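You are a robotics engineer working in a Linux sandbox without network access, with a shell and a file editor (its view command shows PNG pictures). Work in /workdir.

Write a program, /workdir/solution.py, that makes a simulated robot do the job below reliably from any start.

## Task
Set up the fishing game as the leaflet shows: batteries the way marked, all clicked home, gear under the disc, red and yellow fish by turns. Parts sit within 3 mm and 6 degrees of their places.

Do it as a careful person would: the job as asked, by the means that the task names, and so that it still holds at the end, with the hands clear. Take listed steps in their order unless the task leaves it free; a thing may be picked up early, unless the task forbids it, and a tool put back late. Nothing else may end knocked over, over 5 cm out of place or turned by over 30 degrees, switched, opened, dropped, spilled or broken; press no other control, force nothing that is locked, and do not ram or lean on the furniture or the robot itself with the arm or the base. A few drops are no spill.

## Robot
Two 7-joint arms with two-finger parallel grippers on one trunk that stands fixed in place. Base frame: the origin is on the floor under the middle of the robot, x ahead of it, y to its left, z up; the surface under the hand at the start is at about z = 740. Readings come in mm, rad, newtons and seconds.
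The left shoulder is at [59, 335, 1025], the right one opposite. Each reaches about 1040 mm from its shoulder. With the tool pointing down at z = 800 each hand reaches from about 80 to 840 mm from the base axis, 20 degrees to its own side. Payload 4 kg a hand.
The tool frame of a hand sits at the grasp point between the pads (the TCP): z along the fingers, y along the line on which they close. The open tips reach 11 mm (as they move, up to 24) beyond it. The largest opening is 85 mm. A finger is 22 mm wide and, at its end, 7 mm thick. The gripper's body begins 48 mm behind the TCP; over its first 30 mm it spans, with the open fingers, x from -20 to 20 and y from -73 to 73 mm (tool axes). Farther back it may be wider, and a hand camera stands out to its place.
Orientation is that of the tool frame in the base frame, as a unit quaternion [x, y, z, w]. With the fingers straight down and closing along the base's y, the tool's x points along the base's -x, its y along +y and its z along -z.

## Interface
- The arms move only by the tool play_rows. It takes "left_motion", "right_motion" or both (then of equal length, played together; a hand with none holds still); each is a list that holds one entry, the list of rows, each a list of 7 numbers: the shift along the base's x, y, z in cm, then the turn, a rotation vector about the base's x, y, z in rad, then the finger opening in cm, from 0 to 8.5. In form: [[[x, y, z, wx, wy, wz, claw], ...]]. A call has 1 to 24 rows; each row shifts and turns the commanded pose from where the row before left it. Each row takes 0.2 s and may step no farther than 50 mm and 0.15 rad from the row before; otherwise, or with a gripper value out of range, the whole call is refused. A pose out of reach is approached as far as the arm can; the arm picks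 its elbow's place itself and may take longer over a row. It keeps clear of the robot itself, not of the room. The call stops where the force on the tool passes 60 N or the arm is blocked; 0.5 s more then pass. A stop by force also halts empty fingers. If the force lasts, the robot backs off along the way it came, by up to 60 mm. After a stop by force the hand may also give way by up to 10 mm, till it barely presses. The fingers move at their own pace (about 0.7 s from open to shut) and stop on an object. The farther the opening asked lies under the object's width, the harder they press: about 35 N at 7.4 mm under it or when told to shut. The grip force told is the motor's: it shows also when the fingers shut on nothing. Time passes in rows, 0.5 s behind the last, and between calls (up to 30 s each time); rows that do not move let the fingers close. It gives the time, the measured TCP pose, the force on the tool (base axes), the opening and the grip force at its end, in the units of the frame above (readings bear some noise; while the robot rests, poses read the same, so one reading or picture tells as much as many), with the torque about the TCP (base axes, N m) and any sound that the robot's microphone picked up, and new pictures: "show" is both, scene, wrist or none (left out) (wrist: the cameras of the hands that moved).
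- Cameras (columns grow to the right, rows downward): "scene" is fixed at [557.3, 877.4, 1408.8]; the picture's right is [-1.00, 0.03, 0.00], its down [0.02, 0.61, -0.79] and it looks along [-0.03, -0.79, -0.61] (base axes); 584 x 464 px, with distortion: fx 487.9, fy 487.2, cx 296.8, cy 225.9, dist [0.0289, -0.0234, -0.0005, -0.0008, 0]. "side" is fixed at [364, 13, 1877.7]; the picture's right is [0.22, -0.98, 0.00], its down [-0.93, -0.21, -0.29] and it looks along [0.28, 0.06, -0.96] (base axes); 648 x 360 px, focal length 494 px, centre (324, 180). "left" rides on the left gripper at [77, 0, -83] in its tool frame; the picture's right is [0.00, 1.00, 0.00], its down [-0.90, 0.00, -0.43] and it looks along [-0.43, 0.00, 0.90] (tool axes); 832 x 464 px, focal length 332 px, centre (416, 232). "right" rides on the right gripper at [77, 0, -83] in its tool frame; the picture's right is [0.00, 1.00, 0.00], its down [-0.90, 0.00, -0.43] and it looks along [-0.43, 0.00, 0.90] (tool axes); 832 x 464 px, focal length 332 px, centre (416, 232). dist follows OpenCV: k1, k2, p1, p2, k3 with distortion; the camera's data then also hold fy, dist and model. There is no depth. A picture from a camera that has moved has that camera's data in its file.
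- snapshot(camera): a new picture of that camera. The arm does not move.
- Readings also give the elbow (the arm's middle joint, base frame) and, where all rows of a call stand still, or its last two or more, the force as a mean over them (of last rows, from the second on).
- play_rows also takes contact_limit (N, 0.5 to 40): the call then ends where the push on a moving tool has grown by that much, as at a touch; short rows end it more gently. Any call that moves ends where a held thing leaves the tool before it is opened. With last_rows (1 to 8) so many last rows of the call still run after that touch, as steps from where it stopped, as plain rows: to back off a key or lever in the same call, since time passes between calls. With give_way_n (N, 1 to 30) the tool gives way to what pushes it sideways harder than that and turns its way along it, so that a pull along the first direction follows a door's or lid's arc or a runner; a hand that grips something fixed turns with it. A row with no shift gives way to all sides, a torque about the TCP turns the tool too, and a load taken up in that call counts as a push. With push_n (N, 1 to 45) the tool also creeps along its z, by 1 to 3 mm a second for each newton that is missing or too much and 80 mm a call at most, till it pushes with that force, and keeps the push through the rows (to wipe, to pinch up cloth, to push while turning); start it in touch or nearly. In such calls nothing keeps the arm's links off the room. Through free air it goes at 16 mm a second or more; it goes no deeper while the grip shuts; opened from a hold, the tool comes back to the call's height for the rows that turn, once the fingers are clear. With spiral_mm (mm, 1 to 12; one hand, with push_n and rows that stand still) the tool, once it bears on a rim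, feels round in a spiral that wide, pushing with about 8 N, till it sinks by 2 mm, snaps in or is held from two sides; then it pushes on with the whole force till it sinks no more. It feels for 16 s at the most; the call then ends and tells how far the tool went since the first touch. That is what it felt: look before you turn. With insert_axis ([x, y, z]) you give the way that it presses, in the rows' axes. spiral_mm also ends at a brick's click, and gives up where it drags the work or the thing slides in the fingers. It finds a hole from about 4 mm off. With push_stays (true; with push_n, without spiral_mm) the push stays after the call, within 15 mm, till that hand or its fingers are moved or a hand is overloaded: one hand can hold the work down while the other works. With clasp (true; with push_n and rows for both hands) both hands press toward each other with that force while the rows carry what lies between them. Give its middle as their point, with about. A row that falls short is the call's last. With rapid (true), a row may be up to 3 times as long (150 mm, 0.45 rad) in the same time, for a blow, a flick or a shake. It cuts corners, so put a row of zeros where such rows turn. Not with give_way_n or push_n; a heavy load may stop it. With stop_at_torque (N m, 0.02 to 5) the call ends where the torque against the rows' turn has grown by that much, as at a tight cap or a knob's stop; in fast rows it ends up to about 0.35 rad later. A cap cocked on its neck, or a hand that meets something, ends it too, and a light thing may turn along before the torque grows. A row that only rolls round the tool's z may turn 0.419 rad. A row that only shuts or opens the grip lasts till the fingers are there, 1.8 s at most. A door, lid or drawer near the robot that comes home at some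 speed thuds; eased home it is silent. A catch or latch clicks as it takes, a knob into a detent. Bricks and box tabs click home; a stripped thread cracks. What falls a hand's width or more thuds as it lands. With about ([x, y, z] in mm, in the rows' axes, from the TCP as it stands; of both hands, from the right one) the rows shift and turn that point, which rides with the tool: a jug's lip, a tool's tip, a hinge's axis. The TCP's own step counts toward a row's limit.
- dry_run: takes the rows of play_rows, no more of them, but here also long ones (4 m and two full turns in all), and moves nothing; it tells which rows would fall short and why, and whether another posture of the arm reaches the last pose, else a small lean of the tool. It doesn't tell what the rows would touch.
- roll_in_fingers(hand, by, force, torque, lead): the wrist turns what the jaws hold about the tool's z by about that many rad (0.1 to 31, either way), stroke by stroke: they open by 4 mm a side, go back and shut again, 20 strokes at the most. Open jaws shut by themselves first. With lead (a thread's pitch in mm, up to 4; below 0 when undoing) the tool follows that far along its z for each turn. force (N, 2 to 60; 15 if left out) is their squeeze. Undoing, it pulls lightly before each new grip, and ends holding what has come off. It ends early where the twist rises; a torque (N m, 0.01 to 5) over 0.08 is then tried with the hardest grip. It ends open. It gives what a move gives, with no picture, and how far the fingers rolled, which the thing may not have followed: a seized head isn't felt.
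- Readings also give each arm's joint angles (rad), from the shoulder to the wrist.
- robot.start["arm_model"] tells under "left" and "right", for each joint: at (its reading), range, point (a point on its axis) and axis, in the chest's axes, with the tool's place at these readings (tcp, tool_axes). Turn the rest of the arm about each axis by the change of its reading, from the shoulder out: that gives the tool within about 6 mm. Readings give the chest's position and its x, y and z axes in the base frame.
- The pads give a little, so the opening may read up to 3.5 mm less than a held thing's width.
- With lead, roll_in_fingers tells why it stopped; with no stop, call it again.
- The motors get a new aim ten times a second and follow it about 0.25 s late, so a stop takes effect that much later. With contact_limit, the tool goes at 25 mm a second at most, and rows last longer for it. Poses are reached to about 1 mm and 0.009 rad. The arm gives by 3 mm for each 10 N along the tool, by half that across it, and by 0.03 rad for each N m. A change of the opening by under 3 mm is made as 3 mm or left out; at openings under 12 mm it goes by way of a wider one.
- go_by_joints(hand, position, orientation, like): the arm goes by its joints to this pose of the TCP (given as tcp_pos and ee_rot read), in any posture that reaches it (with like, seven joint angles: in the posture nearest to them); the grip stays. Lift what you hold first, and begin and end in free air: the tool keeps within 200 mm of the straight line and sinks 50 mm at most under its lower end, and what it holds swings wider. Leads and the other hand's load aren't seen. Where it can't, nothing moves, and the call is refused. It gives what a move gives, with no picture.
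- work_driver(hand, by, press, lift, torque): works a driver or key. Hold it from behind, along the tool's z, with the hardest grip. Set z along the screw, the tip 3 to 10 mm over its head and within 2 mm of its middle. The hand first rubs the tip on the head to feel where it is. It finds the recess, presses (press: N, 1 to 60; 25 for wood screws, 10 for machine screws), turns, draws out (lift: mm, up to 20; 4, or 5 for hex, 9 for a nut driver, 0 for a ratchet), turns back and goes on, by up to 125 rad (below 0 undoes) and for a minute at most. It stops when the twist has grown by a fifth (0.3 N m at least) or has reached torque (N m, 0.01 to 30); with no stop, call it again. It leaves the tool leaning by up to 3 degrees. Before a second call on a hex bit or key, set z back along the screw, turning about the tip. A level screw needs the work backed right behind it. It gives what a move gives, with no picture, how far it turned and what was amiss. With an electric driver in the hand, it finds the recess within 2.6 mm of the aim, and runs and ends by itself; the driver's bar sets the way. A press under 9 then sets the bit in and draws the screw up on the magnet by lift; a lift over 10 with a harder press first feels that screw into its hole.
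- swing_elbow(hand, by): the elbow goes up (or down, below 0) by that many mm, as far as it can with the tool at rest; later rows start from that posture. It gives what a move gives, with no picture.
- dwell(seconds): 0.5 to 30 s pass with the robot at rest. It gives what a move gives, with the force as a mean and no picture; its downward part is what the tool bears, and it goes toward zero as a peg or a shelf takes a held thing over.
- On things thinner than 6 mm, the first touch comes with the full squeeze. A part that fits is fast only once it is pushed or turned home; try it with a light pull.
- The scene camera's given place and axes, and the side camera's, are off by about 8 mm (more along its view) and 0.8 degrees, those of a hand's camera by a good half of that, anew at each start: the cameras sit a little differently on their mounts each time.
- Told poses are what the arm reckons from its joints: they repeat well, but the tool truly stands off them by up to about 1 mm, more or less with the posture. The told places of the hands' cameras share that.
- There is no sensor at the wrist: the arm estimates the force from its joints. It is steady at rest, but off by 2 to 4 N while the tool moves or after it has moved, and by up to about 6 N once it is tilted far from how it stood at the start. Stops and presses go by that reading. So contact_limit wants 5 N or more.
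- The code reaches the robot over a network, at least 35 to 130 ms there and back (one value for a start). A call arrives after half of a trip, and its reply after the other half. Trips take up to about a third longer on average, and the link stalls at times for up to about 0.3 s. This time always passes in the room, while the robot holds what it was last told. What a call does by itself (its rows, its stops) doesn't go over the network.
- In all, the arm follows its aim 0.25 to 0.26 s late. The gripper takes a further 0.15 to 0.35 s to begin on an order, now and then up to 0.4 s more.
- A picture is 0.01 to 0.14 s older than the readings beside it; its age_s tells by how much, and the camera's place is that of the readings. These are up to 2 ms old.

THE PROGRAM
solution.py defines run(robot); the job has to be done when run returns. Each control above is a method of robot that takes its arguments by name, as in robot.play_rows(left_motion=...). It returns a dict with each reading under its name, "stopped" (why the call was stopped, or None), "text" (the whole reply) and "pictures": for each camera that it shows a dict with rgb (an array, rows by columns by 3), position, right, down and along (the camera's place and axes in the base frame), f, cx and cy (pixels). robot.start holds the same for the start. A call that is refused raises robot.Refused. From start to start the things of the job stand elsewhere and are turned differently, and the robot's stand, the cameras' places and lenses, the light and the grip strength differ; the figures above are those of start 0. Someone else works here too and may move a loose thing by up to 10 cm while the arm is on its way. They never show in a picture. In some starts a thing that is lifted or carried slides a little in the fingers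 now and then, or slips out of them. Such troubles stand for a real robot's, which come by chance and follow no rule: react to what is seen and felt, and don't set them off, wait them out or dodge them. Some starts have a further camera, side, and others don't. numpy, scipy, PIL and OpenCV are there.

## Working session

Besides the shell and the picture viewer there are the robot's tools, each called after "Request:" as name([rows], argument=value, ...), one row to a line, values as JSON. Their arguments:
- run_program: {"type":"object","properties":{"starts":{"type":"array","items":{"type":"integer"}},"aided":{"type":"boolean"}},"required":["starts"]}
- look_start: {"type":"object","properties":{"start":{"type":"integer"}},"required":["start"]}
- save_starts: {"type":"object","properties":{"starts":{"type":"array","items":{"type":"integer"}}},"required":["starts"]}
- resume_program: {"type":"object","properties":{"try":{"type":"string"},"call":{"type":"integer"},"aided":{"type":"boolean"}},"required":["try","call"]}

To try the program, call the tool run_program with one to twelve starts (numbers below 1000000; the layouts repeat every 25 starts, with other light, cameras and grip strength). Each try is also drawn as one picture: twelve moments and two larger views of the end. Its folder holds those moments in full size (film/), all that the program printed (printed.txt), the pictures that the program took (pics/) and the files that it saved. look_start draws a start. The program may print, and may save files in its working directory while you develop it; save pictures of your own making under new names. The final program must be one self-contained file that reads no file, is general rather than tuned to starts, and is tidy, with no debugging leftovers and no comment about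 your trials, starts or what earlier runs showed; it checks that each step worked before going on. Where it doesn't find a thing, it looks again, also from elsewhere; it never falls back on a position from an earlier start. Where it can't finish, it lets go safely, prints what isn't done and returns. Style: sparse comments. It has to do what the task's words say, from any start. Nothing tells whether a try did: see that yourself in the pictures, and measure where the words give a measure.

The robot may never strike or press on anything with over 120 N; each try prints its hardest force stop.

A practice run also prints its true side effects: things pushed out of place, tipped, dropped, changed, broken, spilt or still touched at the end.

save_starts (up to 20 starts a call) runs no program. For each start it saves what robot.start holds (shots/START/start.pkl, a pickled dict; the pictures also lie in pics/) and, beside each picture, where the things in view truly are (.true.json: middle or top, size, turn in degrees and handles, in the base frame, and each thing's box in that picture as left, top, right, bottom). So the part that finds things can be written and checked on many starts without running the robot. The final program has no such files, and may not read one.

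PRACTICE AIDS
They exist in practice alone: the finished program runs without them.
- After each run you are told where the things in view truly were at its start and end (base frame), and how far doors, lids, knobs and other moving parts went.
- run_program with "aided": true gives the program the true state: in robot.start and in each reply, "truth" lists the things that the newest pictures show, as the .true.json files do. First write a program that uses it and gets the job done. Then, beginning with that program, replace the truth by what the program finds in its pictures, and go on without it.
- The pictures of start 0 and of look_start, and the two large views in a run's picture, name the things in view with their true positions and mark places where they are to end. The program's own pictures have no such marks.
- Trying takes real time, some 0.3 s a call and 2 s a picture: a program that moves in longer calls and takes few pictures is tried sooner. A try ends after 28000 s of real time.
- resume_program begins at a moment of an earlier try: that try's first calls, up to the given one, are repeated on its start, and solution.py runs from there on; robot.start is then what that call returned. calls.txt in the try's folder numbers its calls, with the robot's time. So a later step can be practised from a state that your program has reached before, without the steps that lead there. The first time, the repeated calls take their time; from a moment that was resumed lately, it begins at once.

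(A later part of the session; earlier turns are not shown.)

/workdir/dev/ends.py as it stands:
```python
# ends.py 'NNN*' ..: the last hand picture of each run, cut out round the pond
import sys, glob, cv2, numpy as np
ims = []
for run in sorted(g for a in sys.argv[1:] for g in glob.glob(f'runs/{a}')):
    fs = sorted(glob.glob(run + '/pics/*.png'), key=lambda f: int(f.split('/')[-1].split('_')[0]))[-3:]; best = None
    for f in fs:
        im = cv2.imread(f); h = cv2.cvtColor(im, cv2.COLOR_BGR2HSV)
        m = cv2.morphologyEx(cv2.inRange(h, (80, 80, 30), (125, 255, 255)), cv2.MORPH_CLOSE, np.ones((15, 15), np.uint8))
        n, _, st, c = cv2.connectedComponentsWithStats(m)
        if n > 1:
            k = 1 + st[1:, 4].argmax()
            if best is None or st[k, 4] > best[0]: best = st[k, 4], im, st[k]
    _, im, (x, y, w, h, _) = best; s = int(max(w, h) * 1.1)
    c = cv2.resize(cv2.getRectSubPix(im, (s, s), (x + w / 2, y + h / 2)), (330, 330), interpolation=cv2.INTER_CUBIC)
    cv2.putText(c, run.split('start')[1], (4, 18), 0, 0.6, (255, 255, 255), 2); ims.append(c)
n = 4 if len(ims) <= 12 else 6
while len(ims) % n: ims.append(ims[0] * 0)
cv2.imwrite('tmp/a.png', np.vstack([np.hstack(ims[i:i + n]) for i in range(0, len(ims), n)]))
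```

View /workdir/runs/045_start3023/film.png

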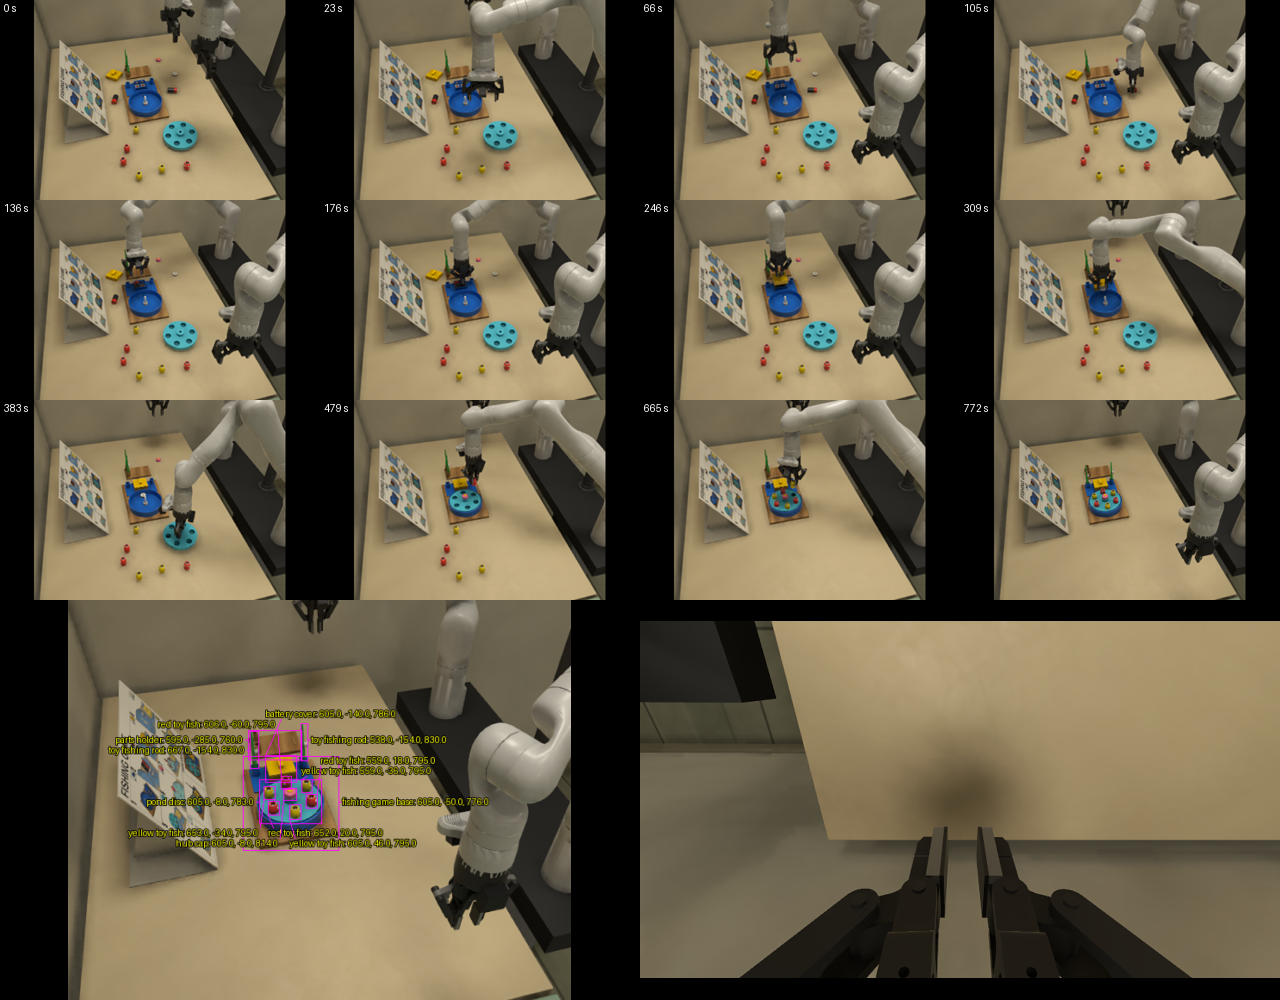

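```bash
cd /workdir && python3 dev/ends.py '045*'; ls runs/045_start3023/pics | grep png | wc -l; ls runs/045_start3023/pics | grep png | tr '\n' ' '; echo; head -c 1500 runs/045_start3023/calls.txt; wc -l runs/045_start3023/calls.txt
```

```text
130
000_left.png 000_right.png 000_scene.png 000_side.png 004_left.png 009_right.png 016_left.png 020_left.png 025_left.png 034_right.png 039_right.png 045_right.png 048_right.png 050_right.png 053_right.png 056_right.png 058_right.png 061_right.png 067_right.png 072_right.png 075_right.png 077_right.png 080_right.png 082_right.png 086_right.png 088_right.png 094_right.png 099_right.png 101_right.png 103_right.png 106_right.png 108_right.png 110_right.png 113_right.png 115_right.png 118_right.png 122_right.png 123_right.png 125_right.png 128_right.png 130_right.png 132_right.png 138_right.png 142_right.png 143_right.png 147_right.png 156_left.png 158_left.png 160_left.png 162_left.png 164_left.png 166_left.png 168_left.png 173_left.png 177_left.png 178_left.png 180_left.png 183_left.png 185_left.png 187_left.png 189_left.png 195_left.png 196_left.png 198_left.png 200_left.png 202_left.png 205_left.png 207_left.png 209_left.png 215_left.png 218_right.png 220_right.png 222_right.png 225_right.png 227_right.png 232_right.png 237_right.png 240_left.png 242_left.png 244_left.png 246_left.png 250_left.png 252_left.png 257_left.png 259_left.png 261_left.png 264_left.png 267_left.png 269_left.png 274_left.png 280_left.png 282_left.png 284_left.png 287_left.png 289_left.png 295_left.png 297_left.png 299_left.png 301_left.png 303_left.png 306_left.png 311_left.png 313_left.png 315_left.png 317_left.png 319_left.png 322_left.png 327_left.png 328_left.png 330_left.png 332_left.png 334_left.png 336_left.png 339_left.png 344_left.png 348_right.png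 350_right.png 352_right.png 354_right.png 357_right.png 362_right.png 363_right.png 365_right.png 367_right.png 369_right.png 375_right.png 376_right.png 380_right.png 383_right.png 384_right.png 
1 3.9 s play_rows
2 5.0 s play_rows
3 6.0 s play_rows
4 7.9 s swing_elbow
5 10.9 s play_rows
6 12.0 s play_rows
7 13.0 s play_rows
8 16.3 s play_rows
9 19.9 s play_rows
10 22.9 s play_rows
11 24.1 s play_rows
12 25.1 s play_rows
13 27.8 s swing_elbow
14 30.9 s play_rows
15 31.9 s play_rows
16 36.0 s play_rows
17 38.9 s play_rows
18 39.9 s play_rows
19 40.8 s play_rows
20 47.1 s play_rows
21 48.3 s swing_elbow
22 51.3 s play_rows
23 55.1 s play_rows
24 58.1 s play_rows
25 59.5 s play_rows
26 60.5 s play_rows
27 63.3 s swing_elbow
28 65.7 s play_rows
29 66.6 s play_rows
30 70.4 s play_rows
31 73.6 s play_rows
32 74.8 s swing_elbow
33 75.9 s play_rows
34 76.8 s play_rows
35 94.0 s play_rows
36 95.8 s play_rows
37 97.1 s play_rows
38 99.4 s play_rows
39 101.1 s play_rows
40 103.6 s play_rows
41 105.2 s play_rows
42 106.4 s play_rows
43 108.1 s play_rows
44 113.5 s play_rows
45 115.4 s play_rows
46 117.0 s play_rows
47 119.2 s play_rows
48 121.4 s play_rows
49 122.7 s play_rows
50 124.1 s play_rows
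51 125.6 s play_rows
52 128.0 s play_rows
53 131.6 s play_rows
54 132.8 s play_rows
55 133.9 s play_rows
56 136.0 s swing_elbow
57 138.4 s play_rows
58 139.8 s play_rows
59 141.9 s play_rows
60 143.6 s play_rows
61 145.9 s play_rows
62 148.2 s play_rows
63 149.3 s play_rows
64 151.0 s play_rows
65 157.2 s play_rows
66 158.3 s play_rows
67 160.1 s play_rows
68 161.6 s play_rows
69 163.6 s play_rows
70 165.8 s play_rows
71 167.3 s play_rows
72 168.7 s play_rows
73 170.2 s play_rows
74 172338 runs/045_start3023/calls.txt
```

View /workdir/tmp/a.png

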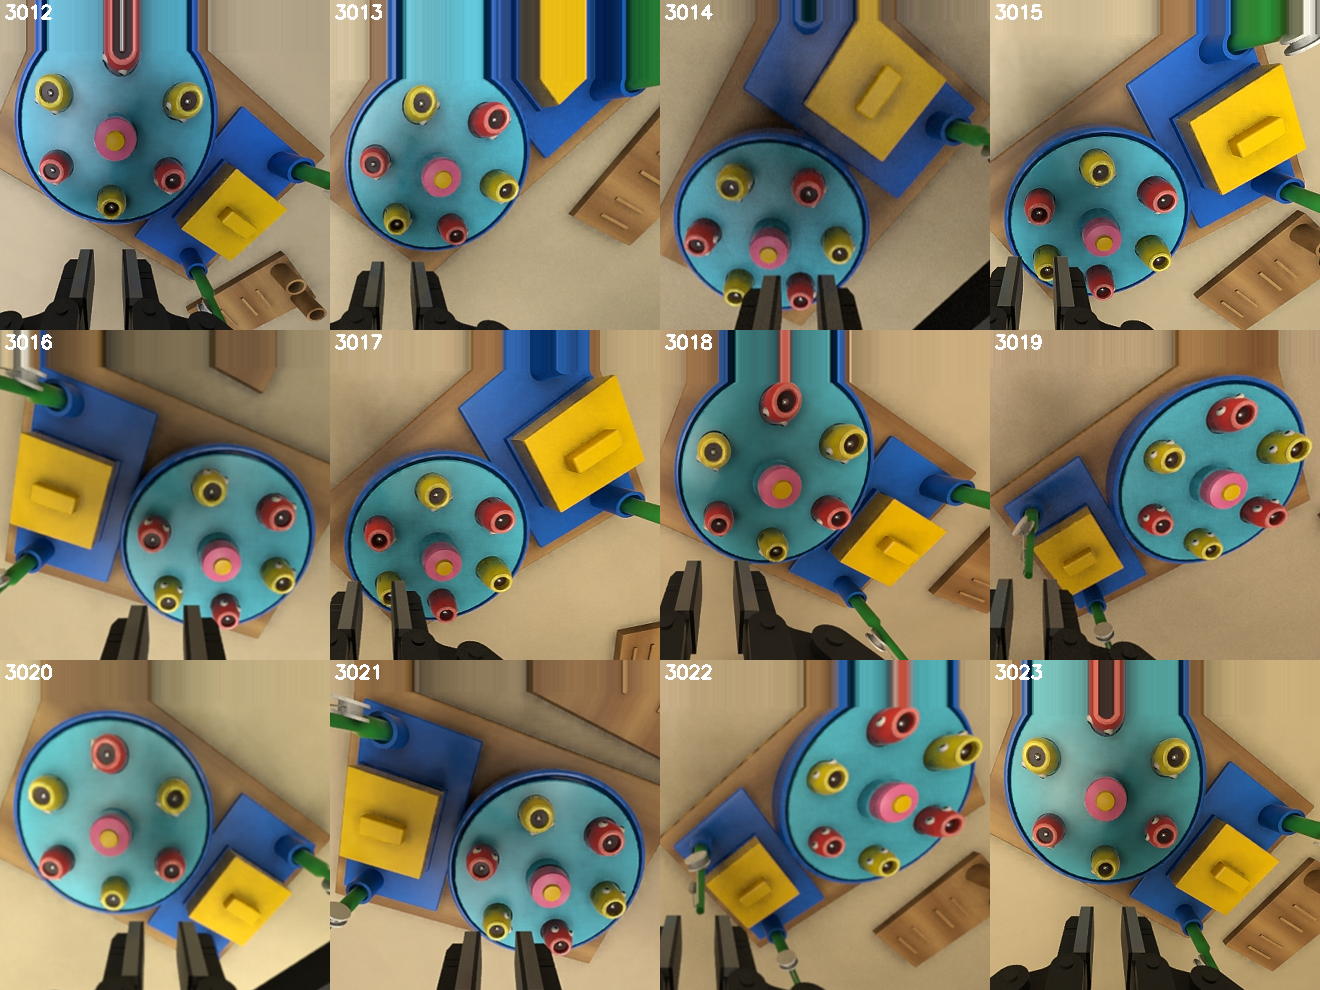

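```bash
cd /workdir && python3 -c "
import cv2,numpy as np
fs=['138_right','142_right','143_right','147_right']
ims=[cv2.imread(f'runs/045_start3023/pics/{f}.png') for f in fs]
for f,i in zip(fs,ims): cv2.putText(i,f,(5,20),0,0.7,(255,255,255),2)
cv2.imwrite('tmp/a.png',np.vstack([np.hstack(ims[:2]),np.hstack(ims[2:])]))
"; sed -n 120,150p runs/045_start3023/calls.txt | tr '\n' ';'; ls runs/045_start3023/pics | grep -v png | head -5
```

```text
120 280.4 s play_rows;121 281.2 s swing_elbow;122 283.0 s play_rows;123 287.1 s play_rows;124 290.0 s play_rows;125 291.8 s play_rows;126 293.8 s play_rows;127 295.7 s play_rows;128 297.9 s play_rows;129 300.2 s play_rows;130 302.0 s play_rows;131 303.2 s play_rows;132 304.9 s play_rows;133 309.4 s play_rows;134 313.5 s play_rows;135 315.6 s play_rows;136 317.5 s play_rows;137 319.6 s play_rows;138 321.5 s play_rows;139 323.3 s play_rows;140 324.6 s play_rows;141 326.2 s play_rows;142 328.4 s swing_elbow;143 330.7 s play_rows;144 333.2 s play_rows;145 337.0 s play_rows;146 339.1 s play_rows;147 341.2 s play_rows;148 343.5 s play_rows;149 345.9 s play_rows;150 347.5 s play_rows;000_left.json
000_right.json
000_scene.json
000_side.json
004_left.json
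```

View /workdir/tmp/a.png

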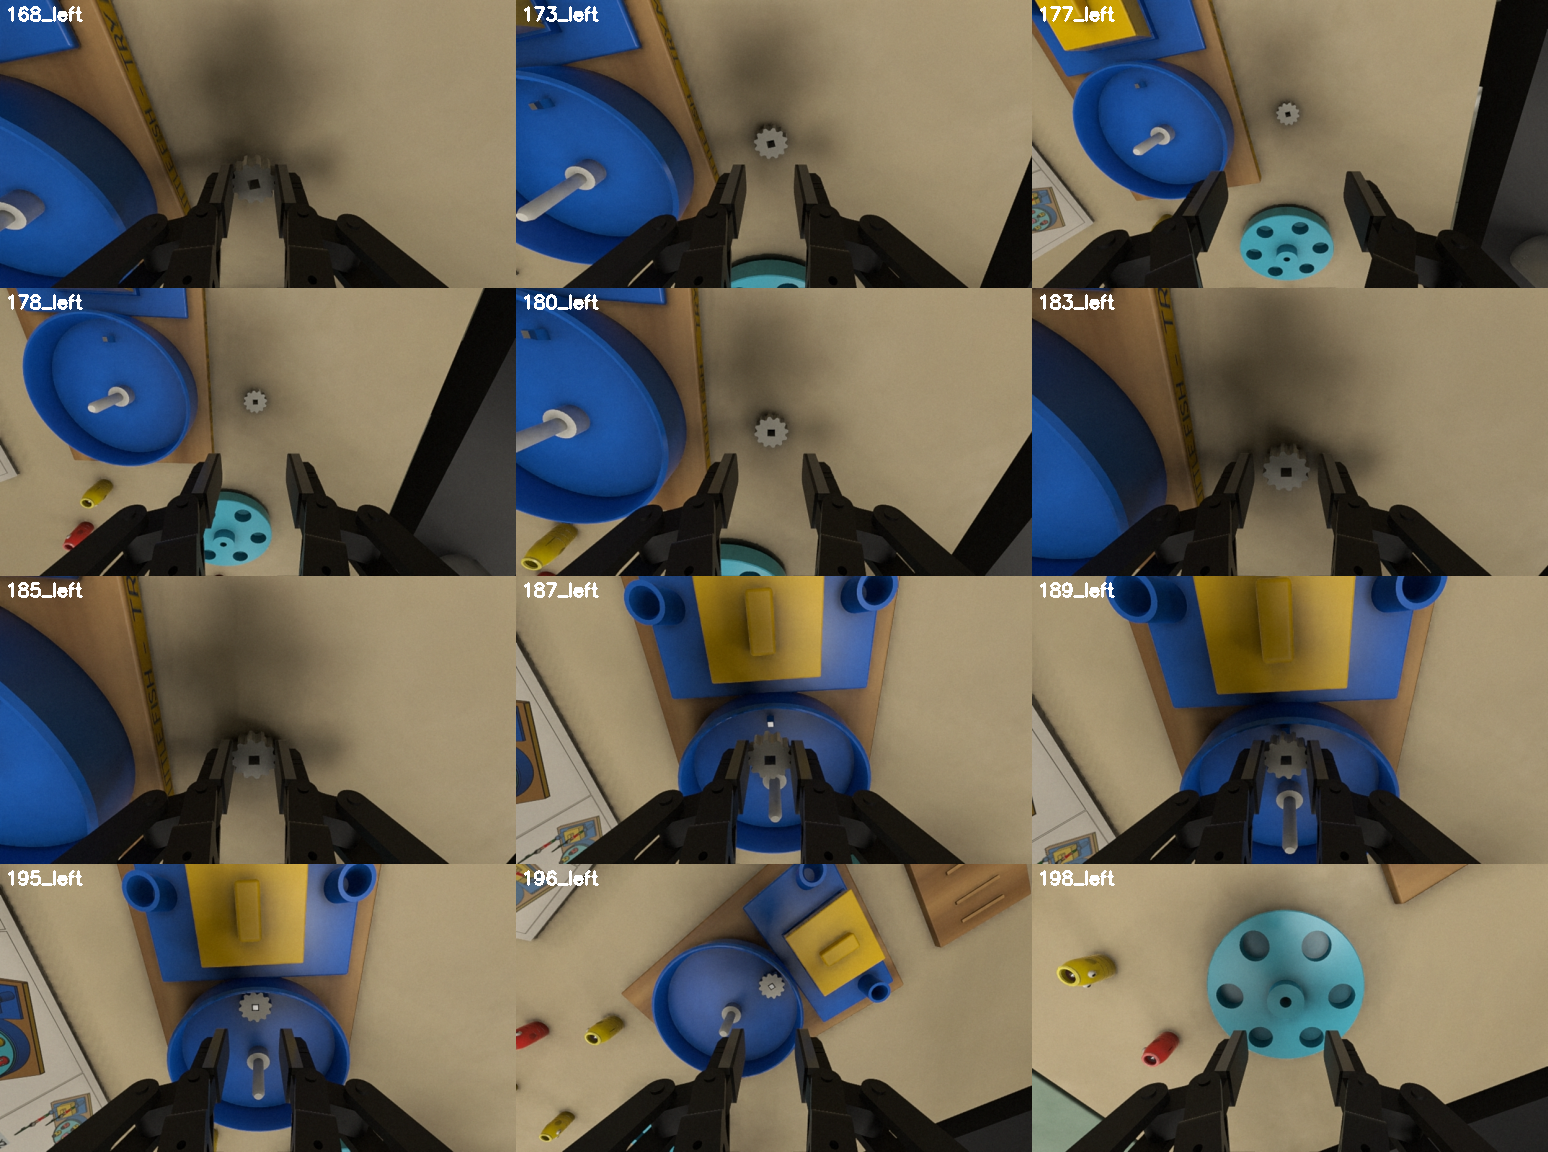

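```bash
cd /workdir && python3 -c "
import cv2,numpy as np
fs=['168_left','173_left','177_left','178_left','180_left','183_left','185_left','187_left','189_left','195_left','196_left','198_left']
ims=[cv2.resize(cv2.imread(f'runs/045_start3023/pics/{f}.png'),None,fx=.62,fy=.62,interpolation=cv2.INTER_AREA) for f in fs]
for f,i in zip(fs,ims): cv2.putText(i,f,(5,20),0,0.6,(255,255,255),2)
cv2.imwrite('tmp/a.png',np.vstack([np.hstack(ims[i:i+3]) for i in range(0,12,3)]))
"
```

```text
(no output)
```

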